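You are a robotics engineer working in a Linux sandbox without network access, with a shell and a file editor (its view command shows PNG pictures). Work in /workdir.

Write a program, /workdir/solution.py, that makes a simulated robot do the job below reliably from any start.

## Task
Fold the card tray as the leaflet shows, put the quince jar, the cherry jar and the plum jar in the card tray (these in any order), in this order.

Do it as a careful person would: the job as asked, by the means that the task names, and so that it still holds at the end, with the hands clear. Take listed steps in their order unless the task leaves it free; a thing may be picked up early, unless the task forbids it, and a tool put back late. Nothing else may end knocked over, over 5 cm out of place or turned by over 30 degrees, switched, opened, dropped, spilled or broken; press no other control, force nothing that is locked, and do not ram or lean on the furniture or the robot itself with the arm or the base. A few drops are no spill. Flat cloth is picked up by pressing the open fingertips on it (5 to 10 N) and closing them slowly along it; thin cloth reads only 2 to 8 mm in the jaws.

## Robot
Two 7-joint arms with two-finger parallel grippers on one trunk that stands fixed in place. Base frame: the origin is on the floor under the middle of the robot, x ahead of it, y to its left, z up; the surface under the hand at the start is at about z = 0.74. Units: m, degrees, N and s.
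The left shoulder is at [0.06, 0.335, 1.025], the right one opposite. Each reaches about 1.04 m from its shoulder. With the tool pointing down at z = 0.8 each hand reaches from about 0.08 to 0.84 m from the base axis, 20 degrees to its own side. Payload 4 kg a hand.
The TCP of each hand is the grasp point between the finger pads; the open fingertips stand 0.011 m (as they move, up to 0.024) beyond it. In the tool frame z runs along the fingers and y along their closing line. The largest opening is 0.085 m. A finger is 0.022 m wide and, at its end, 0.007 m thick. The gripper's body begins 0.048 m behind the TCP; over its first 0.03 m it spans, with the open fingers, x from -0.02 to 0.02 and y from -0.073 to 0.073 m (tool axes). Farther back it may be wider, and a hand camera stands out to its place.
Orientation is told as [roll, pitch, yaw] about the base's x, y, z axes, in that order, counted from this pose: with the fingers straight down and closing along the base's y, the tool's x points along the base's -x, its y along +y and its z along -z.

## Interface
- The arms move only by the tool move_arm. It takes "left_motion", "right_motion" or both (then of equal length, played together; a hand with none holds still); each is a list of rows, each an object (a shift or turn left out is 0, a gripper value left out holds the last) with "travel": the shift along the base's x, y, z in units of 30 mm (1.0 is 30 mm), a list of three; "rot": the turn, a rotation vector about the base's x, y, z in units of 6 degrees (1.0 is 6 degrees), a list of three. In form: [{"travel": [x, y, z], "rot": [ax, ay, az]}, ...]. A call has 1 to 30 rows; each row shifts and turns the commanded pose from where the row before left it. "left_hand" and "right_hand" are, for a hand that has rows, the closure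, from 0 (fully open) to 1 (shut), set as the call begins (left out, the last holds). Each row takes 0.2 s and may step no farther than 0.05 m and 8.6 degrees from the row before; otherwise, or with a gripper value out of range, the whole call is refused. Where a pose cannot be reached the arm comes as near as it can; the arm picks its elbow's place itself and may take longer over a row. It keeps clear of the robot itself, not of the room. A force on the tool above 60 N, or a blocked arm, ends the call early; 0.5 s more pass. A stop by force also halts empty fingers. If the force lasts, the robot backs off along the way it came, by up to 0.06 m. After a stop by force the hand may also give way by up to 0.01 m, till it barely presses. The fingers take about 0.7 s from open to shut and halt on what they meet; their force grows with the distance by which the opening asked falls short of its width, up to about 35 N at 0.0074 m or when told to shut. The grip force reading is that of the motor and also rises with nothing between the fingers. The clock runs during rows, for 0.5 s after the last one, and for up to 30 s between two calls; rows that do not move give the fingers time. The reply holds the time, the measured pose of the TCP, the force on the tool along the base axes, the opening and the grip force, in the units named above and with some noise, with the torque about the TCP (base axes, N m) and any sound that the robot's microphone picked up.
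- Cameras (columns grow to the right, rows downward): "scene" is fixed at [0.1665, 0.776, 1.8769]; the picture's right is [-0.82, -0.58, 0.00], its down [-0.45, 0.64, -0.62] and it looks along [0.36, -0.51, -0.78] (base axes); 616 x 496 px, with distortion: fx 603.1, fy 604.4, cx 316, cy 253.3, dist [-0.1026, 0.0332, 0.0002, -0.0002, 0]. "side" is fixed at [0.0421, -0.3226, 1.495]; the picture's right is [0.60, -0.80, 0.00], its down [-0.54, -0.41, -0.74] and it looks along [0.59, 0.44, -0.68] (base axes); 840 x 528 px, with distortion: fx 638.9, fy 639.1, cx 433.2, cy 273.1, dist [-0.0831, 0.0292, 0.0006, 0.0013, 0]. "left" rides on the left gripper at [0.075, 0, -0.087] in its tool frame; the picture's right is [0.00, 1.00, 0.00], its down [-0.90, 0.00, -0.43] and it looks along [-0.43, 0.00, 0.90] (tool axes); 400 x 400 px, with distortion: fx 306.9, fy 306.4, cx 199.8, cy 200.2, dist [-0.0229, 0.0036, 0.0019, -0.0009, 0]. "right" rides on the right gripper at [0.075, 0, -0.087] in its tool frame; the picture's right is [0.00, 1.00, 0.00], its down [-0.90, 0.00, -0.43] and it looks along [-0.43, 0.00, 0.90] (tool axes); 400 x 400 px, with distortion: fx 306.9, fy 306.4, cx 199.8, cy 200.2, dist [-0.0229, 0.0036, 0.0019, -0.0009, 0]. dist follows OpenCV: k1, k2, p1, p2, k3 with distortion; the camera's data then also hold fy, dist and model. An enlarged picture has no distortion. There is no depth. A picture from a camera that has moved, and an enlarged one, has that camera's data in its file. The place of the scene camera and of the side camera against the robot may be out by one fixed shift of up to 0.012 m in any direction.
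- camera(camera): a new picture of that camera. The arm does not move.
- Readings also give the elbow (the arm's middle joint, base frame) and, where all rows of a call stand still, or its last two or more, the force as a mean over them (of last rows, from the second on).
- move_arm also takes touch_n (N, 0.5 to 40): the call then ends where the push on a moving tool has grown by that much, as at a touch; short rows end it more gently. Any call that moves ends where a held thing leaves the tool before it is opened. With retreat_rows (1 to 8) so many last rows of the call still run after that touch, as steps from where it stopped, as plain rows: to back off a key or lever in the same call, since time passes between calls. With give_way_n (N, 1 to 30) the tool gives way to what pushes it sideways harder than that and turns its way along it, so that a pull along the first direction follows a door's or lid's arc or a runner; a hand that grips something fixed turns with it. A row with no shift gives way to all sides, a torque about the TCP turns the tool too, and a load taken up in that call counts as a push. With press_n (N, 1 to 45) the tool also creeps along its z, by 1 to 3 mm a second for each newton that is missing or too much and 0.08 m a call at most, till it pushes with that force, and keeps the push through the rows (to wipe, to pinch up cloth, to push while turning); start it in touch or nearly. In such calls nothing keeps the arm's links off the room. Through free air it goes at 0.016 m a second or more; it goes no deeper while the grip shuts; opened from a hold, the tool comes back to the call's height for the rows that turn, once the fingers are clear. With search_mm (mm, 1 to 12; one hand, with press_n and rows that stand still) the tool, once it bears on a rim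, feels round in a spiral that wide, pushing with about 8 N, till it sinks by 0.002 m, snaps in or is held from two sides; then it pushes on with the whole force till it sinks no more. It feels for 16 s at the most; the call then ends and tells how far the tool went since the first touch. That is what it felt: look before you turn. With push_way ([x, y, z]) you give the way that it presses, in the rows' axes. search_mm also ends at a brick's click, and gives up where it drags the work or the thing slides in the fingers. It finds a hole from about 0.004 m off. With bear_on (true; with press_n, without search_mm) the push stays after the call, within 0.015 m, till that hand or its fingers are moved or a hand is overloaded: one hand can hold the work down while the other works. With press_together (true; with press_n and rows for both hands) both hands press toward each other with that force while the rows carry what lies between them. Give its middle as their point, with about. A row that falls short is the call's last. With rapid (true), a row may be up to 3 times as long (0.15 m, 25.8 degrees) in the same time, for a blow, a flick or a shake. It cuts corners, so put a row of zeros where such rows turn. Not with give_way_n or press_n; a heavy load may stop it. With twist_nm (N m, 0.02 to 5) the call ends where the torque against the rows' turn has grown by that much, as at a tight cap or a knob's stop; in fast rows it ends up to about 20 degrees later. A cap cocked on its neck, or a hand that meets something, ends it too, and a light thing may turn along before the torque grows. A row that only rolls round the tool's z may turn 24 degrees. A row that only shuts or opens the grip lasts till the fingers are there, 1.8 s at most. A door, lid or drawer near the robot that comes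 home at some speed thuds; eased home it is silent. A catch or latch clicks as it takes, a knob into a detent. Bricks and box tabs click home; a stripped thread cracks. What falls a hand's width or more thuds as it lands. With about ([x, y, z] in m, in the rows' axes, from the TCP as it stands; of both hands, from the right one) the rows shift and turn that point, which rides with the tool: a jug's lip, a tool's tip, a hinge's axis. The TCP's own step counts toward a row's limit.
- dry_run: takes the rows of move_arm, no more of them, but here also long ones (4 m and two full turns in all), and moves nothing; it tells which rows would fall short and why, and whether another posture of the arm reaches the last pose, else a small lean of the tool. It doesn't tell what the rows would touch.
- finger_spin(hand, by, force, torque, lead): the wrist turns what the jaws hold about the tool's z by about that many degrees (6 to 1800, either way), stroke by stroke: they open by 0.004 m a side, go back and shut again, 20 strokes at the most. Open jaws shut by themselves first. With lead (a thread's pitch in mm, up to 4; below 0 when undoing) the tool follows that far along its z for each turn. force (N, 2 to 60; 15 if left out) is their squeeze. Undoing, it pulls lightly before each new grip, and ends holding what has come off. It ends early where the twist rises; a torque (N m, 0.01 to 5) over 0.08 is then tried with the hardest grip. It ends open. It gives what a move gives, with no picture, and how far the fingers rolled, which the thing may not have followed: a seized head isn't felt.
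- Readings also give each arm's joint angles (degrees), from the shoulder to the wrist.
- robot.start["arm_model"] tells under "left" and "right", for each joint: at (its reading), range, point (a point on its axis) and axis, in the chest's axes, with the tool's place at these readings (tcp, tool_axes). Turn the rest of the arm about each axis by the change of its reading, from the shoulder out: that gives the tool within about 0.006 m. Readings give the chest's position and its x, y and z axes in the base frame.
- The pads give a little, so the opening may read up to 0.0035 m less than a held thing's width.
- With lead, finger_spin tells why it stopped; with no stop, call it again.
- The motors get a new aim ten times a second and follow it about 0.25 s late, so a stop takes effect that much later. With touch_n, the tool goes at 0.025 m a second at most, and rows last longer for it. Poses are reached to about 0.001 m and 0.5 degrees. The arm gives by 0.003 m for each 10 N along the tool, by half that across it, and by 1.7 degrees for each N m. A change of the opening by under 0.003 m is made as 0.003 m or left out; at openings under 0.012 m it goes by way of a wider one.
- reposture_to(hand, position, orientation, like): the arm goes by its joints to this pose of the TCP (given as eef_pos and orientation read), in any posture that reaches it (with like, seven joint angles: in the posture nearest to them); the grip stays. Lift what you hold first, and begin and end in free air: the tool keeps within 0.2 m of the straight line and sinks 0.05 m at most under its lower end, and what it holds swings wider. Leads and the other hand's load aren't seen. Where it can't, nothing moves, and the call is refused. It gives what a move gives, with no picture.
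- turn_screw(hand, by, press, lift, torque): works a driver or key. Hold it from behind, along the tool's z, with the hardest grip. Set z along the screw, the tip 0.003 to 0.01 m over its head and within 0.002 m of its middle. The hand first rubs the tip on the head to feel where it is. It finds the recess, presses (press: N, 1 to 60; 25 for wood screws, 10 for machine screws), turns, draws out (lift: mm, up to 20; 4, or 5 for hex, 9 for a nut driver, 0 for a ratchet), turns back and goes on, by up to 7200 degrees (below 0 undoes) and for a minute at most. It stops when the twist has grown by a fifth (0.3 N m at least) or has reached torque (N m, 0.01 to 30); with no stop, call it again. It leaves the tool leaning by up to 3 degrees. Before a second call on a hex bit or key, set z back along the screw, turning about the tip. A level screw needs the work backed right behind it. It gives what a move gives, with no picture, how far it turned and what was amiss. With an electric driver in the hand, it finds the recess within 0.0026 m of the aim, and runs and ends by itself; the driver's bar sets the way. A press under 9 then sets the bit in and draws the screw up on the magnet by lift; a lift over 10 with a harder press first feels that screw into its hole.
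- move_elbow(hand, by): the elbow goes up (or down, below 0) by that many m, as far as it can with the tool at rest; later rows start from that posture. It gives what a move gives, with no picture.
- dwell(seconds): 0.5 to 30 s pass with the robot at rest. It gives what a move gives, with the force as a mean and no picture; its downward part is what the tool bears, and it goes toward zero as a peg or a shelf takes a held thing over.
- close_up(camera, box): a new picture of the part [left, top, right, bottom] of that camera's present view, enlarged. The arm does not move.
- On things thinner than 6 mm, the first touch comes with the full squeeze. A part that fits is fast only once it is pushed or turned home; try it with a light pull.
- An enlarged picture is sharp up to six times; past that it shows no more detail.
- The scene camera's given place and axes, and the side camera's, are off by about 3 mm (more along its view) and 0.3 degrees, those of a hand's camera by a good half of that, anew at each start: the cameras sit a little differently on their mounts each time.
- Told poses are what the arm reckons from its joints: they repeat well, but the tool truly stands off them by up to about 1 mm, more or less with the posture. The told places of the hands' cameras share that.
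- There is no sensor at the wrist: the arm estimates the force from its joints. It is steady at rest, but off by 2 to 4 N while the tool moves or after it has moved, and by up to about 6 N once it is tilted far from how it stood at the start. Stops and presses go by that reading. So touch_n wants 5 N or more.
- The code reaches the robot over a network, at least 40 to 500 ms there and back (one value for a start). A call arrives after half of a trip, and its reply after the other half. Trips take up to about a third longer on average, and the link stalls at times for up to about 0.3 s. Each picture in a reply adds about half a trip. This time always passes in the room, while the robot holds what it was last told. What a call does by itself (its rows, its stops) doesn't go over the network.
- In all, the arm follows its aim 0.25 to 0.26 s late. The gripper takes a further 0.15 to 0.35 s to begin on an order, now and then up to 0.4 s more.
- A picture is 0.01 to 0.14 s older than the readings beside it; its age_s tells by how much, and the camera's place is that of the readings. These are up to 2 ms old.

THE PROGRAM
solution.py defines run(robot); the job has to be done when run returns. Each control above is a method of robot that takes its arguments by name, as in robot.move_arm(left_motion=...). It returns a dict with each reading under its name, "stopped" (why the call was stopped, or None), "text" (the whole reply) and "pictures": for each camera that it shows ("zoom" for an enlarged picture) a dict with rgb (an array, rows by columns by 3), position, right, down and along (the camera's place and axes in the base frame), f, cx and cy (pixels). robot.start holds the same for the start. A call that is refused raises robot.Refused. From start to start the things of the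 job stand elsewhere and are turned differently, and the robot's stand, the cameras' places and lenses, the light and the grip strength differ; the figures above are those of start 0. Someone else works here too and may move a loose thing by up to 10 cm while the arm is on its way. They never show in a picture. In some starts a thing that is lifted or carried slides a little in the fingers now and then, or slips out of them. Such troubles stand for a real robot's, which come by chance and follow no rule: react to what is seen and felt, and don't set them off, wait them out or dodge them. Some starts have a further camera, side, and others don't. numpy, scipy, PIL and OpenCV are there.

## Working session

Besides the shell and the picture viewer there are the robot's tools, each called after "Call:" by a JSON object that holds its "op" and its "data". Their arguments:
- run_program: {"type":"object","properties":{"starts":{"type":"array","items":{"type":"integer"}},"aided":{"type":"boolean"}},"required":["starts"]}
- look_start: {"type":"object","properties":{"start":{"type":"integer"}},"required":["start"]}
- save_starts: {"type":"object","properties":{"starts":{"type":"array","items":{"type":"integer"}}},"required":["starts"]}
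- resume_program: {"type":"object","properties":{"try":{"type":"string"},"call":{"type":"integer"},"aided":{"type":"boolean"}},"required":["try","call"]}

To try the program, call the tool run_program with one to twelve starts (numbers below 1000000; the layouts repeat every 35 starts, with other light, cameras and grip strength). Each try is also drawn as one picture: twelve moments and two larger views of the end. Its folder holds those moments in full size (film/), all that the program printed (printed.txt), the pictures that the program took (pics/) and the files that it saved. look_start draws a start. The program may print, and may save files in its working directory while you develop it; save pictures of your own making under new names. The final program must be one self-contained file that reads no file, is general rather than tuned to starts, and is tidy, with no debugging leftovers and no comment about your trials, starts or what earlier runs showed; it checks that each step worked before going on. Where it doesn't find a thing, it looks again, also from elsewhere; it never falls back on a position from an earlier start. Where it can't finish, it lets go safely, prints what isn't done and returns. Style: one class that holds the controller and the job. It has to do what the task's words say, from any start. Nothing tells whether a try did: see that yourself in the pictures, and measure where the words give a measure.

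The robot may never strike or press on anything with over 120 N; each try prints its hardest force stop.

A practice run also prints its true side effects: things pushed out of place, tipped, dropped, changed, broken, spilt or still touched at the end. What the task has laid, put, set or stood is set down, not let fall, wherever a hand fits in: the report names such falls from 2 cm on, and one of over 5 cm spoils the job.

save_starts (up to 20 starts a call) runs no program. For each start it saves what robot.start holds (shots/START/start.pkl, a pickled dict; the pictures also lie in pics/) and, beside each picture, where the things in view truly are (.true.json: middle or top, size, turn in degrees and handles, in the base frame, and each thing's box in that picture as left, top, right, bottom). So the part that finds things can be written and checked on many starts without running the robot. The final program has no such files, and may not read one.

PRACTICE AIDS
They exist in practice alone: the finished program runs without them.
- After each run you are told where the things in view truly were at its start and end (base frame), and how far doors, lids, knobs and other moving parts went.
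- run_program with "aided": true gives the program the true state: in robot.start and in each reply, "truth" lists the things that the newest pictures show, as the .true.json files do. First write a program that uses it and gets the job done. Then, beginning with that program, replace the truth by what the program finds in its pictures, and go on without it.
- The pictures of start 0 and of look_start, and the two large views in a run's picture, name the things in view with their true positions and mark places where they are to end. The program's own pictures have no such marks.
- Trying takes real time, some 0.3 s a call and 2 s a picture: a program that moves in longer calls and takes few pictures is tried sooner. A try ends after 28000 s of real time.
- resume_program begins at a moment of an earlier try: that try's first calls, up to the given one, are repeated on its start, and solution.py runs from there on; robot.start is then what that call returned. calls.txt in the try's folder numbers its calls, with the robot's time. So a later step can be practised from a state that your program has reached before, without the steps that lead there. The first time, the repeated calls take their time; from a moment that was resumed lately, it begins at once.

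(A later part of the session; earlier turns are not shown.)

```bash
cd /workdir; cat src/00_head.py src/20_arms.py; cat src/60_job.py
```

```text
"""Fold a roll-end card tray from its flat blank and stand three jars in it.

Lengths are millimetres and angles degrees. Places are given in the base frame's x and y, with
heights counted from the table. The tray's own axes run across it (away from the robot) and
along it; each hand works at the end on its own side. "near" and "far" are -1 and 1 across.

The card springs back, so each crease is bent well past square while the other hand holds the
blank down. A jointed model of the blank, fitted to the hand cameras' pictures, tells where the
blank lies and how far each crease stands.
"""
import re
from collections import Counter

import cv2
import numpy as np
from scipy import ndimage
from scipy.spatial.transform import Rotation

SIDE = {"left": 1, "right": -1}
OTHER = {"left": "right", "right": "left"}
NEAR, FAR = -1, 1
TABLE_TOP = np.array([0.0, 0.0, 740.0])

TOOL_DOWN = np.diag([-1.0, 1.0, -1.0])
FULL_OPEN, NARROW_OPEN = 85.0, 66.0
WRIST_TO_TIP = 335.0
WRIST_REACH = 712.0
EASY_POSTURE = [-10, 28, -45, 82, 20, 80, 100]
JOINT_STIFFNESS = np.array([1500, 1000, 900, 1600, 400, 400, 1500])
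HAND_OUTLINE = np.array([(x, side * y, z) for side in (1, -1) for x, y, z in
                         ((11, 52, 0), (-11, 52, 0), (0, 73, -70), (-53, 25, -110), (97, 25, -110), (-35, 35, -230))])

CARD = 2.8
WALL_CREASE, WALL_HEIGHT, EAR_CREASE = 66.5, 63.5, 120.0
OUTER_CREASE, TOP_CREASE, INNER_CREASE, FLAP_END = 123.3, 186.3, 193.1, 254.0
CREASES = ("wall", "ear", "outer", "top", "inner")
EAR_OUTLINE = [(127.7, 120), (126.3, 155), (112, 181.5), (69.7, 181.5), (69.7, 120)]
# The outer, top and inner creases of a rolled end: shut, or sprung open by more or less.
ROLLED_SHAPES = [(90.0, 90.0, 90.0), (51.0, 48.0, 66.0), (51.0, 48.0, 46.0), (51.0, 48.0, 26.0)]
WORK_FROM_EDGE, WORK_ASIDE = 116.0, 70.0

JAR_RADIUS, JAR_HEIGHT, LID_RADIUS, GRIP_HEIGHT = 27.0, 72.0, 24.0, 48.0
JAR_PITCH = 70.0
JARS = ("quince", "cherry", "plum")
# A lying jar from above, as bands of (weight of strong colour, span toward the lid, span from the axis).
LYING_PATTERN = [(1.0, (27.5, 35.5), (0, 22)), (0.8, (-28, 19), (0, 21)), (-0.9, (21.5, 25.5), (10, 26)),
                 (-0.5, (-36, 40), (26, 33)), (-0.3, (39, 46), (0, 26)), (-0.3, (-42, -34), (0, 26))]

MAP_CELL = 2.0
MAP = np.stack(np.meshgrid(np.arange(200, 1000, MAP_CELL), np.arange(-800, 800, MAP_CELL), indexing="ij"), -1)


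def turn(axis, angle):
    return Rotation.from_euler(axis, angle, degrees=True).as_matrix()


def cos_sin(angle):
    return np.cos(np.radians(angle)), np.sin(np.radians(angle))


class TrayJob:
    def __init__(self, robot):
        self.robot = robot
        self.reply = robot.start
        self.aim = {hand: self.pose(hand) for hand in SIDE}
        self.clicks = 0
        self.holds = {}
        self.held_at = None
        self.carrying = None
        self.taken_from = None
        self.table_colour = {}
        self.panels = self.blank_panels()
        self.state = {name: 0.0 for panel in self.panels for _, _, name in panel["hinges"]}
        self.state.update({name: 0.0 for name in ("x", "y", "yaw")})
        self.state.update({("mount", hand, index): 0.0 for hand in SIDE for index in range(6)})
        self.jars = {}
        self.fallen = set()
        self.loaded_jars = set()
        self.locked = set()
        self.tries = Counter()
        self.lost = True
        self.calibrated = False
        self.table_edge = None
        self.clearance = None
        self.bare = None

    # ------------------------------------------------------------------ arms

    def pose(self, hand):
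        """The measured TCP pose as (position, rotation)."""
        angles = self.reply[hand + "_orientation"]
        return np.array(self.reply[hand + "_eef_pos"]) * 1000 - TABLE_TOP, turn("xyz", angles) @ TOOL_DOWN

    def opening(self, hand):
        return self.reply[hand + "_grip_width"] * 1000

    def force(self, hand):
        return np.array(self.reply[hand + "_contact_force"])

    @staticmethod
    def finger_length(width):
        """How far the fingertips stand beyond the TCP at this opening."""
        return np.interp(width, [0, 20, 40, 60, 75, 85], [24.7, 24.4, 22.7, 19.2, 15.2, 11.7])

    def fingertip(self, hand):
        position, rotation = self.pose(hand)
        return position + rotation[:, 2] * self.finger_length(self.opening(hand))

    def tip_at(self, point, rotation, width=0.0, offset=0.0):
        """The TCP pose that puts the fingertips, or a point offset along their closing line, there."""
        return np.asarray(point) - rotation @ [0, offset, self.finger_length(width)], rotation

    def loaded(self, hand, pose, push, width=0.0):
        """The pose to command so that the yielding arm stands at this pose while it pushes so."""
        model = self.robot.start["arm_model"][hand]
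        changes = np.radians(np.array(self.reply[hand + "_joint angles"]) - model["at"])
        spin, shift, points, axes = np.eye(3), np.zeros(3), [], []
        for point, axis, change in zip(np.array(model["point"]), np.array(model["axis"]), changes):
            points.append(spin @ point + shift)
            axes.append(spin @ axis)
            joint = Rotation.from_rotvec(axis * change).as_matrix()
            spin, shift = spin @ joint, shift + spin @ (point - joint @ point)
        arms = spin @ model["tcp"] + shift - np.array(points)
        jacobian = np.vstack([np.cross(axes, arms).T, np.transpose(axes)])
        position, rotation = pose
        along, force = rotation[:, 2], -np.asarray(push, float)
        torque = np.cross(along * self.finger_length(width) / 1000, force)
        give = jacobian @ (jacobian.T @ np.r_[force, torque] / JOINT_STIFFNESS)
        sag = give[:3] * 1000 + 0.11 * force + 0.15 * along * (along @ force)
        return position - sag, Rotation.from_rotvec(-give[3:] - 0.008 * torque).as_matrix() @ rotation

    @staticmethod
    def subdivide(start, waypoints, step):
        """Poses from start through the waypoints, close enough together to be one row each."""
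        route = []
        for goal in waypoints:
            shift = goal[0] - start[0]
            spin = Rotation.from_matrix(goal[1] @ start[1].T).as_rotvec()
            count = int(np.ceil(max(np.linalg.norm(shift) / step, np.degrees(np.linalg.norm(spin)) / 8, 1)))
            for part in np.arange(1, count + 1) / count:
                route.append((start[0] + shift * part, Rotation.from_rotvec(spin * part).as_matrix() @ start[1]))
            start = goal
        return route

    def listen(self, reply):
        """Count the clicks of tabs going home that this reply tells of."""
        self.clicks += " ".join(re.findall(r"heard:.*", reply["text"])).count("click")
        return reply

    def send(self, routes, widths, touch):
        """One move_arm call along these routes; returns why it stopped, if it did."""
        call = {} if touch is None else {"touch_n": touch}
        for hand, route in routes.items():
            rows = []
            for position, rotation in route:
                spin = Rotation.from_matrix(rotation @ self.aim[hand][1].T).as_rotvec()
                rows.append({"travel": ((position - self.aim[hand][0]) / 30).tolist(),
                             "rot": (np.degrees(spin) / 6).tolist()})
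                self.aim[hand] = position, rotation
            call[hand + "_motion"] = rows
            if hand in widths:
                call[hand + "_hand"] = float(np.clip(1 - widths[hand] / FULL_OPEN, 0, 1))
        self.reply = self.listen(self.robot.move_arm(**call))
        if self.reply["stopped"]:
            self.settle(*SIDE)
        for hand in routes:
            if hand + " hand out of reach" in self.reply["text"]:
                self.settle(hand)
                raise RuntimeError(f"the {hand} hand fell short of a pose")
        return self.reply["stopped"]

    def move(self, paths, step=40.0, widths=None, pause=0, touch=None):
        """Lead the hands through their waypoints together; True if a touch ended the move.

        A stop lets both arms go slack. Where it only means that springy card has left the
        fingers, the move goes on and the other hand takes up its hold again.
        """
        widths = widths or {}
        paths = {**{hand: [self.aim[hand]] for hand in widths}, **paths}
        before = dict(self.aim)
        routes = {hand: self.subdivide(self.aim[hand], path, step) for hand, path in paths.items()}
        length = max(map(len, routes.values())) + pause
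        routes = {hand: route + route[-1:] * (length - len(route)) for hand, route in routes.items()}
        for _ in range(length + 5):
            stop = self.send({hand: route[:30] for hand, route in routes.items()}, widths, touch)
            if not stop:
                routes = {hand: route[30:] for hand, route in routes.items()}
                if not any(routes.values()):
                    return False
            elif "left the tool" in stop and not self.carrying:
                row = re.search(r"row (\d+)", stop)
                done = min(int(row.group(1)) if row else 30, max(map(len, routes.values()))) - 1
                rest = {hand: routes[hand][done:] if hand in routes else [before[hand]] for hand in SIDE}
                routes = {hand: self.subdivide(self.aim[hand], path, 45) for hand, path in rest.items()}
                length = max(map(len, routes.values())) + 1
                routes = {hand: route + route[-1:] * (length - len(route)) for hand, route in routes.items()}
            elif touch is not None and "as much as was asked" in stop:
                return True
            else:
                raise RuntimeError("a move was stopped: " + stop)
        raise RuntimeError("a move kept being stopped")

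    def go(self, hand, *waypoints, step=40.0, width=None, pause=0, touch=None):
        widths = None if width is None else {hand: width}
        return self.move({hand: list(waypoints)} if waypoints else {}, step, widths, pause, touch)

    def take_posture(self):
        """Bring both arms, elbows out, to the posture in which the wrists have most room to turn."""
        for hand in sorted(SIDE, key=lambda hand: SIDE[hand] * self.aim[hand][0][1]):
            position, rotation = self.upright(hand, 470, SIDE[hand] * 280, 280, 45)
            self.rise(hand, height=240)
            self.reply = self.robot.reposture_to(hand=hand, position=((position + TABLE_TOP) / 1000).tolist(),
                                                 orientation=[0, 0, SIDE[hand] * 45], like=EASY_POSTURE)
            self.settle(hand)

    def settle(self, *hands):
        """Take the measured poses of hands that bear no load as the commanded ones."""
        for hand in hands:
            self.aim[hand] = self.pose(hand)

    # ------------------------------------------------------------------ the job

    def blank_placed(self):
        if max(self.state["wall", NEAR], self.state["wall", FAR]) > 8:
            return True
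        return np.all(abs(self.frame() - self.work_frame()) < [7, 15, 5])

    def place_blank(self):
        if not self.calibrated:
            self.calibrate()
        if not self.blank_placed():
            self.slide_blank()
            self.stand_by("right")
            self.look("left")

    def raise_walls(self, hand):
        self.hold_floor(OTHER[hand])
        self.look(hand)
        for wall in (FAR, NEAR):
            if self.state["wall", wall] < 62:
                self.raise_wall(hand, wall)
        self.look(hand, {("wall", wall): (0, 100) for wall in (NEAR, FAR)})

    def fold_ears(self, hand):
        self.take_over(hand)
        for wall in (NEAR, FAR):
            if self.state["ear", hand, wall] < 60:
                self.fold_ear(hand, wall)
        self.look(hand, {("ear", hand, wall): (0, 100) for wall in (NEAR, FAR)})

    def take_over(self, hand):
        """Have the other hand hold the floor, and look where that leaves the tray."""
        if OTHER[hand] not in self.holds:
            self.hold_floor(OTHER[hand])
            self.look(hand)

    def lift_end(self, hand):
        self.take_over(hand)
        if self.state["inner", hand] < 14:
            self.curl_flap(hand)
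        if self.state["inner", hand] >= 14:
            self.raise_flap(hand)

    def lock_end(self, hand):
        """Roll one end over its ears and drive its tabs into the floor."""
        helper = OTHER[hand]
        first = helper not in self.locked
        if first:
            self.stand_by(hand)
            self.look(helper)
            self.draw_walls_in(helper)
            self.look(hand, {("wall", wall): (60, 100) for wall in (NEAR, FAR)})
        else:
            if helper not in self.holds:
                self.stand_by(hand)
                self.press_end(helper)
            self.look(hand)
        if self.state["top", hand] + self.state["inner", hand] < 60:
            self.break_top_crease(hand)
        if not any(self.roll_end(hand) for _ in range(3)):
            raise RuntimeError(f"the {hand} end keeps springing open")
        self.press_end(hand)
        if first:
            self.leave_ears(helper)

    def note_locked(self, hand):
        free = self.free_creases()
        self.locked.add(hand)
        self.state.update(dict.fromkeys(set(free) - set(self.free_creases()), 90.0))
        self.clicks = 0

    def next_step(self):
        """The first thing that is not done yet, as (what it is, method, arguments); None at the end."""
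        state = self.state
        if self.lost:
            return "look the table over", self.survey, ()
        if len(self.locked) < 2:
            for name in sorted(self.jars, key=lambda name: -abs(self.jars[name][1] - state["y"])):
                if self.in_the_way(self.jars[name]) and name in self.fallen:
                    return f"stand the {name} jar up", self.stand_up, (name,)
                if self.in_the_way(self.jars[name]):
                    return f"move the {name} jar aside", self.park_jar, (name,)
            if not (self.calibrated and self.blank_placed()):
                return "slide the blank into place", self.place_blank, ()
            for wall, word in ((FAR, "far"), (NEAR, "near")):
                if state["wall", wall] < 9:
                    return f"crease the {word} wall", self.break_wall_crease, ("left", wall)
            if min(state["wall", NEAR], state["wall", FAR]) < 62:
                return "raise the long walls", self.raise_walls, ("left",)
            for hand in ("left", "right"):
                if min(state["ear", hand, NEAR], state["ear", hand, FAR]) < 60 and state["outer", hand] < 30:
                    return f"fold the {hand} ears in", self.fold_ears, (hand,)
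            for hand in ("right", "left"):
                if state["outer", hand] < 30:
                    return f"raise the {hand} end wall", self.lift_end, (hand,)
            for hand in ("left", "right"):
                if hand not in self.locked:
                    return f"roll and lock the {hand} end", self.lock_end, (hand,)
        waiting = sorted((name for name in self.jars if not self.in_tray(name)),
                         key=lambda name: (self.outside(self.jars[name]) > 0, name not in self.fallen, abs(self.free_berth(name))))
        steps = [(f"stand the {name} jar up", self.stand_up, (name,)) if name in self.fallen else
                 (f"put the {name} jar in the tray", self.load_jar, (name,)) for name in waiting]
        steps += [(f"find the {name} jar", self.survey, ()) for name in JARS if name not in self.jars]
        return min(steps, key=lambda step: self.tries[step[0]] // 2, default=None)

    def withdraw(self):
        """Get both hands off whatever they touch, the working one first; a jar in hand is set down."""
        hand = self.carrying
        if hand and self.opening(hand) > 2 * JAR_RADIUS - 10:
            self.attempt("set the jar down", self.put_back, hand)
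        self.carrying = None
        for hand in sorted(SIDE, key=lambda hand: hand in self.holds):
            if hand not in self.holds:
                self.settle(hand)
            if 2 < self.opening(hand) < FULL_OPEN - 5 and hand not in self.holds:
                self.attempt("open the fingers", self.go, hand, width=min(self.opening(hand) + 20, FULL_OPEN), pause=4)
            self.attempt("lift a hand", self.rise, hand)
            self.attempt("draw a hand back", self.stand_by, hand)

    def attempt(self, words, method, *arguments, **options):
        try:
            method(*arguments, **options)
        except (RuntimeError, self.robot.Refused) as trouble:
            print(f"Could not {words}: {trouble}")
            return False
        return True

    def run(self):
        while (step := self.next_step()) is not None:
            words, method, arguments = step
            self.tries[words] += 1
            if self.tries[words] > (15 if self.lost else 6):
                print("Not done, nor anything after it:", words)
                break
            if not self.attempt(words, method, *arguments):
                self.withdraw()
                self.lost = True
            if method == self.lock_end and self.clicks >= 2:
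                self.note_locked(*arguments)
        self.withdraw()


def run(robot):
    TrayJob(robot).run()
```

```bash
cd /workdir; cat src/30_vision.py
```

```text
    # ------------------------------------------------------------------ pictures

    def snap(self, hand):
        """A picture of the hand's camera, undistorted, with its colours as log ratios to the table's."""
        picture = self.listen(self.robot.camera(camera=hand))["pictures"][hand]
        lens = np.array([[picture["f"], 0, picture["cx"]], [0, picture.get("fy", picture["f"]), picture["cy"]], [0, 0, 1]])
        rgb = np.asarray(picture["rgb"], np.float32)
        maps = cv2.initUndistortRectifyMap(lens, np.array(picture.get("dist", np.zeros(5))), None, lens,
                                           rgb.shape[1::-1], cv2.CV_32FC1)
        rgb = cv2.remap(rgb, *maps, cv2.INTER_LINEAR, borderMode=cv2.BORDER_REPLICATE)
        red, green, blue = np.moveaxis(np.log(cv2.GaussianBlur(rgb, (0, 0), 0.7) + 2), -1, 0)
        colour = np.dstack([green - red, blue - green, green])
        wood = (colour[..., 1] < -0.28) & (abs(colour[..., 0] + 0.1) < 0.2) & (green > 3.8)
        if wood.mean() > 0.03:
            self.table_colour[hand] = np.median(colour[wood], axis=0)
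        colour -= self.table_colour.get(hand, [-0.12, -0.43, 5.0])
        greyness = ndimage.uniform_filter(colour[..., 1] - 0.3 * np.maximum(colour[..., 0], 0), 3)
        known = (greyness < 0.2) & (colour[..., 0] > -0.3)
        return {"hand": hand, "lens": lens, "colour": colour,
                "position": np.array(picture["position"]) * 1000 - TABLE_TOP,
                "axes": np.array([picture["right"], picture["down"], picture["along"]]),
                "card": np.clip((colour[..., 0] - 0.12) / 0.3, 0, 1).astype(np.float32),
                "known": ndimage.minimum_filter(known, 3).astype(np.float32)}

    def without_jars(self, view):
        """This view with nothing known behind the jars."""
        known = view["known"].copy()
        for name, place in self.jars.items():
            rim = place + (JAR_RADIUS + (30 if name in self.fallen else 4)) * np.transpose(cos_sin(np.arange(0, 360, 30)))
            outline = self.project(view, np.array([[*point, height] for point in rim for height in (0, JAR_HEIGHT)]))
            cv2.fillConvexPoly(known, cv2.convexHull(np.clip(outline, -9999, 9999).astype(np.int32)), 0)
        return {**view, "known": known}

    @staticmethod
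    def camera(view, state):
        """The camera's place and axes, corrected for how it sits on its mount."""
        mount = np.array([state["mount", view["hand"], index] for index in range(6)])
        axes = Rotation.from_rotvec(mount[3:], degrees=True).as_matrix() @ view["axes"]
        return view["position"] + mount[:3] @ view["axes"], axes

    def project(self, view, points):
        position, axes = self.camera(view, self.state)
        rays = (points - position) @ axes.T @ view["lens"].T
        return rays[..., :2] / np.maximum(rays[..., 2:], 1)

    def top_view(self, view, image, height=0.0, grid=MAP):
        """An image of this view, redrawn on a level grid of places at that height."""
        pixels = self.project(view, np.dstack([grid, np.full(grid.shape[:2], height)]))
        return cv2.remap(image.astype(np.float32), pixels.astype(np.float32), None, cv2.INTER_LINEAR)

    @staticmethod
    def unhidden(view):
        """Where the hand's own shut fingers leave the picture free."""
        down, right = np.indices(view["card"].shape) / len(view["card"])
        return (down < 0.55) | ((down < 0.73) & (abs(right - 0.5) > 0.16))

    # ------------------------------------------------------------------ the model of the blank

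    @staticmethod
    def blank_panels():
        """Each panel's flat outline, its cut edges, and its hinges from the outermost inward."""
        panels = []

        def add(outline, cuts, hinges, mirror):
            rim = np.array(outline, float)
            strips = []
            for index in cuts:
                start, end = rim[index], rim[(index + 1) % len(rim)]
                marks = np.linspace(start, end, int(np.linalg.norm(end - start) / 15) + 2)
                for a, b in zip(marks, marks[1:]):
                    strips.append([[*a, -1], [*b, -1], [*b, 1], [*a, 1]])
            slab = np.array([[*corner, face] for corner in rim for face in (-1, 1)])
            thickness = [1, 1, CARD / 2]
            panels.append({"slab": slab * thickness, "strips": np.reshape(strips, (-1, 4, 3)) * thickness,
                           "low": rim.min(0), "high": rim.max(0), "hinges": hinges, "mirror": (*mirror, 1, 1)})

        def band(half, start, end, taper=0.0):
            return [(half, start), (half - taper, end), (taper - half, end), (-half, start)]

        add(band(WALL_CREASE, -OUTER_CREASE, OUTER_CREASE), [], [], (1, 1))
        for across in (NEAR, FAR):
            wall, edge = (0, WALL_CREASE, ("wall", across)), WALL_CREASE + WALL_HEIGHT
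            add([(edge, -EAR_CREASE), (edge, EAR_CREASE), (WALL_CREASE, EAR_CREASE), (WALL_CREASE, -EAR_CREASE)],
                [0], [wall], (across, 1))
            for hand, side in SIDE.items():
                add(EAR_OUTLINE, range(4), [(1, EAR_CREASE, ("ear", hand, across)), wall], (across, side))
        for hand, side in SIDE.items():
            chain = [(1, INNER_CREASE, ("inner", hand)), (1, TOP_CREASE, ("top", hand)), (1, OUTER_CREASE, ("outer", hand))]
            add(band(67.5, OUTER_CREASE, TOP_CREASE), [0, 2], chain[2:], (1, side))
            add(band(63.7, TOP_CREASE, INNER_CREASE), [0, 2], chain[1:], (1, side))
            add(band(63.7, INNER_CREASE, FLAP_END, 2.7), [0, 1, 2], chain, (1, side))
        return panels

    def place_panels(self, state):
        """For each panel the matrix that takes its flat coordinates to the table's."""
        floor = np.eye(4)
        floor[:3, :3], floor[:3, 3] = turn("z", state["yaw"]), (state["x"], state["y"], CARD / 2)
        matrices = []
        for panel in self.panels:
            matrix = np.eye(4)
            for axis, crease, name in panel["hinges"]:
                c, s = cos_sin(state[name])
                hinge = np.eye(4)
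                hinge[axis, [axis, 2, 3]], hinge[2, [axis, 2, 3]] = (c, -s, crease * (1 - c)), (s, c, -crease * s)
                matrix = hinge @ matrix
            matrices.append(floor * panel["mirror"] @ matrix)
        return matrices

    def visible_strips(self, view, state):
        """For each panel, which pieces of its brown cut edges this view sees."""
        matrices = self.place_panels(state)
        inverses = np.linalg.inv(matrices)
        eyes = inverses @ np.r_[self.camera(view, state)[0], 1]
        low, high = (np.array([panel[key] for panel in self.panels])[:, None] for key in ("low", "high"))
        shown = []
        for index, panel in enumerate(self.panels):
            middles, run = panel["strips"].mean(1), panel["strips"][:, 1] - panel["strips"][:, 0]
            facing = np.cross(eyes[index, :3] - middles, run)[:, 2] > 0
            points = np.c_[middles, np.ones(len(middles))] @ np.swapaxes(inverses @ matrices[index], 1, 2)
            sight = eyes[:, None] - points
            share = -points[..., 2:3] / (sight[..., 2:3] + 1e-9)
            hits = points[..., :2] + share * sight[..., :2]
            hidden = ((hits > low) & (hits < high) & (share > 0.003) & (share < 1)).all(-1)
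            shown.append(facing & ~np.delete(hidden, index, 0).any(0))
        return shown

    def draw(self, view, state, shown, shrink):
        """How much of each pixel of the shrunk picture the card's green faces would cover."""
        position, axes = self.camera(view, state)
        size = np.array(view["card"].shape) // shrink
        canvas = np.zeros(size * 3, np.uint8)
        strips = []
        for panel, matrix, seen in zip(self.panels, self.place_panels(state), shown):
            points = np.vstack([panel["slab"], panel["strips"][seen].reshape(-1, 3)])
            rays = (points @ matrix[:3, :3].T + matrix[:3, 3] - position) @ axes.T @ view["lens"].T
            pixels = (rays[:, :2] / np.maximum(rays[:, 2:], 20) + 0.5) * 3 / shrink - 0.5
            pixels = np.round(pixels * 16).astype(np.int32)
            cv2.fillConvexPoly(canvas, cv2.convexHull(pixels[:len(panel["slab"])]), 255, shift=4)
            strips.extend(pixels[len(panel["slab"]):].reshape(-1, 4, 2))
        for strip in strips:
            cv2.fillConvexPoly(canvas, strip, 0, shift=4)
        return cv2.resize(canvas, size[::-1], interpolation=cv2.INTER_AREA).astype(np.float32) / 255

    def mismatch(self, views, state, shrink, shown=None):
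        """The blurred differences between model and pictures, as one vector."""
        parts = []
        for index, view in enumerate(views):
            if shrink not in view:
                view[shrink] = [cv2.resize(image, None, fx=1 / shrink, fy=1 / shrink, interpolation=cv2.INTER_AREA)
                                for image in (view["known"], view["known"] * view["card"])]
            known, card = view[shrink]
            drawn = self.draw(view, state, shown[index] if shown else self.visible_strips(view, state), shrink)
            parts.append(cv2.GaussianBlur(drawn * known - card, (0, 0), 1.3)[::2, ::2].ravel() * 2.5)
        return np.concatenate(parts)

    def scan(self, views, name, values, shrink=2):
        """Set one number of the state to the best of these values; without evidence it stays."""
        values = np.r_[self.state[name], values]
        costs = np.array([np.sum(self.mismatch(views, {**self.state, name: value}, shrink) ** 2) for value in values])
        self.state[name] = values[np.argmin(costs + 0.2 * abs(values - values[0]))]

    def refine(self, views, spreads, shrinks=(4, 2, 1)):
        """Fit the named numbers of the state to the pictures, each held by its expected spread."""
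        names = list(spreads)
        units = np.array([0.25 if name == "yaw" or (name[0] == "mount" and name[2] > 2) else 1.2 for name in names])
        weights = 1 / np.array([spreads[name] for name in names], float) ** 2
        expected = np.array([self.state[name] for name in names])
        values = expected.copy()

        def state_at(numbers):
            return {**self.state, **dict(zip(names, numbers))}

        for shrink in shrinks:
            steps = units * shrink
            for _ in range(8):
                shown = [self.visible_strips(view, state_at(values)) for view in views]
                error = self.mismatch(views, state_at(values), shrink, shown)
                slopes = np.array([self.mismatch(views, state_at(values + change), shrink, shown) - error
                                   for change in np.diag(steps)]) / steps[:, None]
                change = -np.linalg.solve(slopes @ slopes.T + np.diag(weights), slopes @ error + weights * (values - expected))
                trials = [values + change * share for share in (0, 0.5, 1, 2, 4)]
                costs = [np.sum(self.mismatch(views, state_at(trial), shrink, shown) ** 2)
                         + weights @ (trial - expected) ** 2 for trial in trials]
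                values, last = trials[np.argmin(costs)], values
                if np.max(abs(values - last) / steps) < 0.25:
                    break
        self.state = state_at(values)

    def misfit(self, views):
        """The area in which model and pictures clearly disagree, as a share of the model's."""
        covered = wrong = 0.0
        for view in views:
            drawn = self.draw(view, self.state, self.visible_strips(view, self.state), 1)
            differ = (abs(drawn - view["card"]) * view["known"] > 0.6) & (ndimage.maximum_filter(drawn, 61) > 0)
            covered += (drawn * view["known"]).sum()
            wrong += ndimage.binary_opening(differ, np.ones((3, 3))).sum()
        return wrong / covered if covered > 3000 else 1.0

    def locate_blank(self, views):
        """Search the whole table for the blank, in the shape that it is known to have."""
        evidence = sum(self.top_view(view, (2 * view["card"] - 1) * view["known"]) for view in views)
        evidence = np.clip(evidence, -1, 1)[::3, ::3]
        best = -np.inf
        for yaw in range(-60, 61, 3):
            outline = np.zeros((101, 101), np.float32)
            for panel, matrix in zip(self.panels, self.place_panels({**self.state, "x": 0, "y": 0, "yaw": yaw})):
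                corners = (panel["slab"] @ matrix[:3, :3].T + matrix[:3, 3])[:, 1::-1] / (3 * MAP_CELL) + 50
                cv2.fillConvexPoly(outline, cv2.convexHull(np.round(corners).astype(np.int32)), 1)
            score = cv2.filter2D(evidence, -1, outline, borderType=cv2.BORDER_CONSTANT)
            if score.max() > best:
                best = score.max()
                x, y = MAP[::3, ::3][np.unravel_index(score.argmax(), score.shape)]
                found = {"x": x, "y": y, "yaw": float(yaw)}
        self.state.update(found)

    def free_creases(self):
        """The creases that no locked end holds square."""
        return [name for name in self.state if name[0] in CREASES
                and not (self.locked if name[0] == "wall" else name[1] in self.locked)]

    def fit_tray(self, views, changed=None, guesses=({},)):
        """Update the tray's place and creases; changed maps the creases just worked to their ranges.

        The fit begins at the best of the guessed shapes. If it leaves a misfit, the other bent
        creases are searched too, and then the whole table.
        """
        views = [self.without_jars(view) for view in views]
        before = min(({**self.state, **guess} for guess in guesses), key=lambda state: np.sum(self.mismatch(views, state, 2) ** 2))
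        changed, place = changed or {}, {"x": 20, "y": 20, "yaw": 5}
        bent = {name: (max(before[name] - 28, 0), before[name] + 28) for name in self.free_creases() if abs(before[name]) > 5}
        fits = []
        for ranges, lost in ((changed, False), ({**bent, **changed}, False), (changed, True), ({**bent, **changed}, True)):
            self.state = dict(before)
            if lost:
                self.locate_blank(views)
            for sweep in range(2):
                if sweep or lost:
                    self.refine(views, place, (4,))
                for name, (low, high) in ranges.items():
                    self.scan(views, name, np.arange(low, high + 1, 4.0))
            self.refine(views, {**place, **dict.fromkeys(bent, 4), **dict.fromkeys(ranges, 12)})
            fits.append((self.misfit(views), self.state))
            if fits[-1][0] < 0.004:
                break
        misfit, state = min(fits, key=lambda fit: fit[0])
        self.state = state if misfit < 0.02 else before
        return misfit < 0.02

    # ------------------------------------------------------------------ jars and table

    def spot_jar(self, name, views):
        """Where the round lid of this jar shows best, at the height of a standing jar."""
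        reach = int(LID_RADIUS * 1.4 / MAP_CELL)
        radius = np.hypot(*np.mgrid[-reach:reach + 1, -reach:reach + 1]) * MAP_CELL
        disc = np.clip((LID_RADIUS - radius) / MAP_CELL + 0.5, 0, 1)
        ring = np.clip((LID_RADIUS * 1.35 - radius) / MAP_CELL, 0, 1) - disc
        kernel = (disc / disc.sum() - 0.6 * ring / ring.sum()).astype(np.float32)
        sightings = []
        for view in views:
            tinted = self.tinted(name, view)
            if tinted.sum() < 200:
                continue
            brightness = view["colour"][..., 2]
            lid = tinted * np.clip((brightness - np.percentile(brightness[tinted], 75)) / 0.15 + 2, 0, 1)
            score = cv2.GaussianBlur(cv2.filter2D(self.top_view(view, lid, JAR_HEIGHT), -1, kernel), (0, 0), 1)
            if score.max() > 0.7:
                peak = np.maximum(score - (score.max() - 0.06), 0)
                sightings.append((score.max(), np.tensordot(peak, MAP, 2) / peak.sum()))
        return max(sightings, key=lambda sighting: sighting[0])[1] if sightings else None

    def lid_at(self, hand, place):
        """Whether a new picture shows a lid at this place; it may lie in the hand's shadow."""
        view = self.snap(hand)
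        offsets = np.moveaxis(np.mgrid[-22:23:2, -22:23:2], 0, -1)
        tinted = (view["colour"][..., 0] < -0.12) | (view["colour"][..., 1] > 0.6)
        cover = self.top_view(view, tinted, JAR_HEIGHT, place + offsets)
        return cover[np.linalg.norm(offsets, axis=-1) < 22].mean() > 0.78

    @staticmethod
    def tinted(name, view):
        """The pixels that have this jar's colour."""
        green, blue = view["colour"][..., 0], view["colour"][..., 1]
        tests = {"quince": (green < -0.2) & (blue < 0.1), "cherry": (green < -0.45) & (blue >= 0.1) & (blue < 0.7),
                 "plum": (green < 0.02) & (blue > 0.65)}
        return ndimage.binary_opening(tests[name], np.ones((5, 5)))

    def note_jars(self, views):
        """Note the places of the jars that these views show; returns their names."""
        found = {name: place for name in JARS if (place := self.spot_jar(name, views)) is not None}
        self.jars.update(found)
        self.fallen -= set(found)
        return set(found)

    def note_fallen(self, name, views):
        """Note roughly where the colour of a jar that shows no upright lid lies on the table."""
        evidence = sum(self.top_view(view, self.tinted(name, view), JAR_RADIUS) for view in views)
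        evidence = ndimage.gaussian_filter(evidence * (self.bare & (self.clearance > 10)), 8)
        if evidence.max() < 0.15:
            return False
        self.jars[name] = MAP[np.unravel_index(evidence.argmax(), evidence.shape)]
        self.fallen.add(name)
        return True

    def match_fallen(self, view, place):
        """The best match for a lying jar near this place, as (score, bearing of its lid, its middle)."""
        offsets = np.moveaxis(np.mgrid[-90:91, -90:91], 0, -1)
        green, blue = view["colour"][..., 0], view["colour"][..., 1]
        strength = self.top_view(view, np.hypot(green, blue) * (green < 0.08), 38, place + offsets)
        strength = np.minimum(strength / max(np.percentile(strength[40:-40, 40:-40], 96), 0.3), 1)
        matches = []
        for heading in range(0, 360, 4):
            along, across = np.moveaxis(self.in_frame(offsets[32:-32, 32:-32], np.array([0, 0, heading])), -1, 0)
            kernel = np.zeros(along.shape, np.float32)
            for weight, (low, high), (inner, outer) in LYING_PATTERN:
                band = (along > low) & (along < high) & (abs(across) >= inner) & (abs(across) < outer)
                kernel[band] += weight / band.sum()
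            score = cv2.filter2D(strength, -1, kernel, borderType=cv2.BORDER_CONSTANT)[40:-40, 40:-40]
            matches.append((score.max(), heading, place + offsets[40:-40, 40:-40][np.unravel_index(score.argmax(), score.shape)]))
        return max(matches, key=lambda match: match[0])

    def map_table(self, views):
        """Find the table's front edge, its bare top, and how far each place is from tall things."""
        bare, seen = np.zeros((2, *MAP.shape[:2]), bool)
        edges = []
        for view in views:
            wood = (abs(view["colour"][..., 0]) < 0.14) & (view["colour"][..., 1] < 0.15)
            wood = ndimage.binary_opening(self.top_view(view, ndimage.median_filter(wood, 3)) > 0.5, np.ones((5, 5)))
            free = self.top_view(view, self.unhidden(view)) > 0.99
            bare, seen = bare | wood, seen | free
            fronts = np.argmax(wood, axis=0)
            fronts = MAP[fronts[wood.any(0) & free[np.maximum(fronts - 4, 0), np.arange(len(fronts))]], 0, 0]
            fronts = fronts[fronts < view["position"][0] - 30]
            if len(fronts) > 50:
                edges.append(np.percentile(fronts, 25) - MAP_CELL)
        if len(edges) < 2:
            return False
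        self.table_edge = np.median(edges)
        loose = self.on_blank(MAP, self.frame(), 15)
        for place in self.jars.values():
            loose |= np.linalg.norm(MAP - place, axis=-1) < 2 * JAR_RADIUS
        self.bare = bare | loose
        tall = seen & ~self.bare & (MAP[..., 0] > self.table_edge + 10)
        tall = ndimage.binary_opening(tall, np.ones((15, 15)))
        self.clearance = ndimage.distance_transform_edt(~tall) * MAP_CELL
        return True

    def room_at(self, places):
        """The distance from these places to the nearest tall thing or side of the table."""
        cells = np.clip(np.round((places[..., :2] - MAP[0, 0]) / MAP_CELL), 0, np.array(MAP.shape[:2]) - 1).astype(int)
        return self.clearance[cells[..., 0], cells[..., 1]]

    def frame(self):
        return np.array([self.state["x"], self.state["y"], self.state["yaw"]])

    @staticmethod
    def in_frame(places, frame):
        """Places as distances (across, along) from the middle of a tray that lies so."""
        return (places - frame[:2]) @ turn("z", frame[2])[:2, :2]

    def on_blank(self, places, frame, margin):
        across, along = np.moveaxis(abs(self.in_frame(places, frame)) - margin, -1, 0)
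        return ((across < WALL_CREASE + WALL_HEIGHT) & (along < TOP_CREASE)) | ((across < 68) & (along < FLAP_END))

    def upright(self, hand, x, y, height, yaw=0.0):
        """The shut hand pointing down at a place of the base frame; it leans only where its reach demands."""
        rotation = turn("z", SIDE[hand] * max(yaw, -5)) @ TOOL_DOWN
        lean = np.clip((12 - self.spare_reach(hand, *self.tip_at((x, y, height), rotation))) / 5, 0, 20)
        return self.tip_at((x, y, height + 12 * cos_sin(lean)[1]), turn("y", -lean) @ rotation)

    def overhead(self, hand, across, along, height, yaw=0.0):
        """The shut hand in the air over this place of the tray, turned with it as far as the wrist allows."""
        x, y = turn("z", self.state["yaw"])[:2, :2] @ [across, SIDE[hand] * along] + self.frame()[:2]
        return self.upright(hand, x, y, height, yaw + SIDE[hand] * self.state["yaw"])

    def survey(self):
        """Look the table over from above until its edge, the blank and all jars are found."""
        rounds = [[(390, 170, 0), (590, 170, 90), (590, 410, 90)],
                  [(620, 300, 20), (600, 110, 0), (440, 450, 60)],
                  [(450, 280, 30), (470, 170, 90), (640, 520, 70)]]
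        views = []
        unsure = dict.fromkeys(self.free_creases(), (0, 104)) if self.calibrated else {}
        self.take_posture()
        for stations in rounds:
            for x, y, yaw in stations:
                self.move({hand: [self.upright(hand, x, side * y, 320, yaw)] for hand, side in SIDE.items()},
                          widths=dict.fromkeys(SIDE, 0))
                views += [self.snap(hand) for hand in SIDE]
            missing = set(JARS) - self.note_jars(views)
            if self.bare is not None:
                missing = {name for name in missing if not self.note_fallen(name, views)}
            if missing and stations is not rounds[-1]:
                continue
            self.jars = {name: place for name, place in self.jars.items() if name not in missing}
            if self.fit_tray(views, unsure) and (self.bare is not None or self.map_table(views)):
                self.lost = False
                return
        raise RuntimeError("the table's edge or the blank is not to be found")

    def calibrate(self):
        """Learn how the cameras sit on their mounts from views of the flat blank at two turns."""
        views = []
        for station in ((-90, 150, 270, 0), (0, 170, 200, 90), (-60, 150, 170, 20)):
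            self.move({hand: [self.overhead(hand, *station)] for hand in SIDE}, widths=dict.fromkeys(SIDE, 0))
            views += [self.snap(hand) for hand in SIDE]
        if not self.fit_tray(views):
            raise RuntimeError("the blank is not where it was seen")
        spreads = {("mount", hand, index): 2.0 if index < 3 else 0.2 for hand in SIDE for index in range(6)}
        self.refine([self.without_jars(view) for view in views], {"x": 20, "y": 20, "yaw": 5, **spreads}, (2, 1))
        self.calibrated = True

    def look(self, hand, changed=None, guesses=({},)):
        """Fit the tray to views of this hand's end of it, with further views if they don't match."""
        views = []
        self.rise(hand)
        for stations in (((0, 140, 220, 90), (-70, 180, 270, 0)), ((-30, 250, 310, 45), (-130, 140, 310, 0))):
            for station in stations:
                self.go(hand, self.overhead(hand, *station), width=0)
                views.append(self.snap(hand))
            standing = self.note_jars(views)
            if self.fit_tray(views, changed, guesses):
                if self.holds and np.any(abs(self.frame() - self.held_at) > [12, 12, 6]):
                    raise RuntimeError("the tray has moved from under the hand that holds it")
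                self.settle(hand)
                return standing
        raise RuntimeError("the tray is not where it was, or not in the shape it should have")
```

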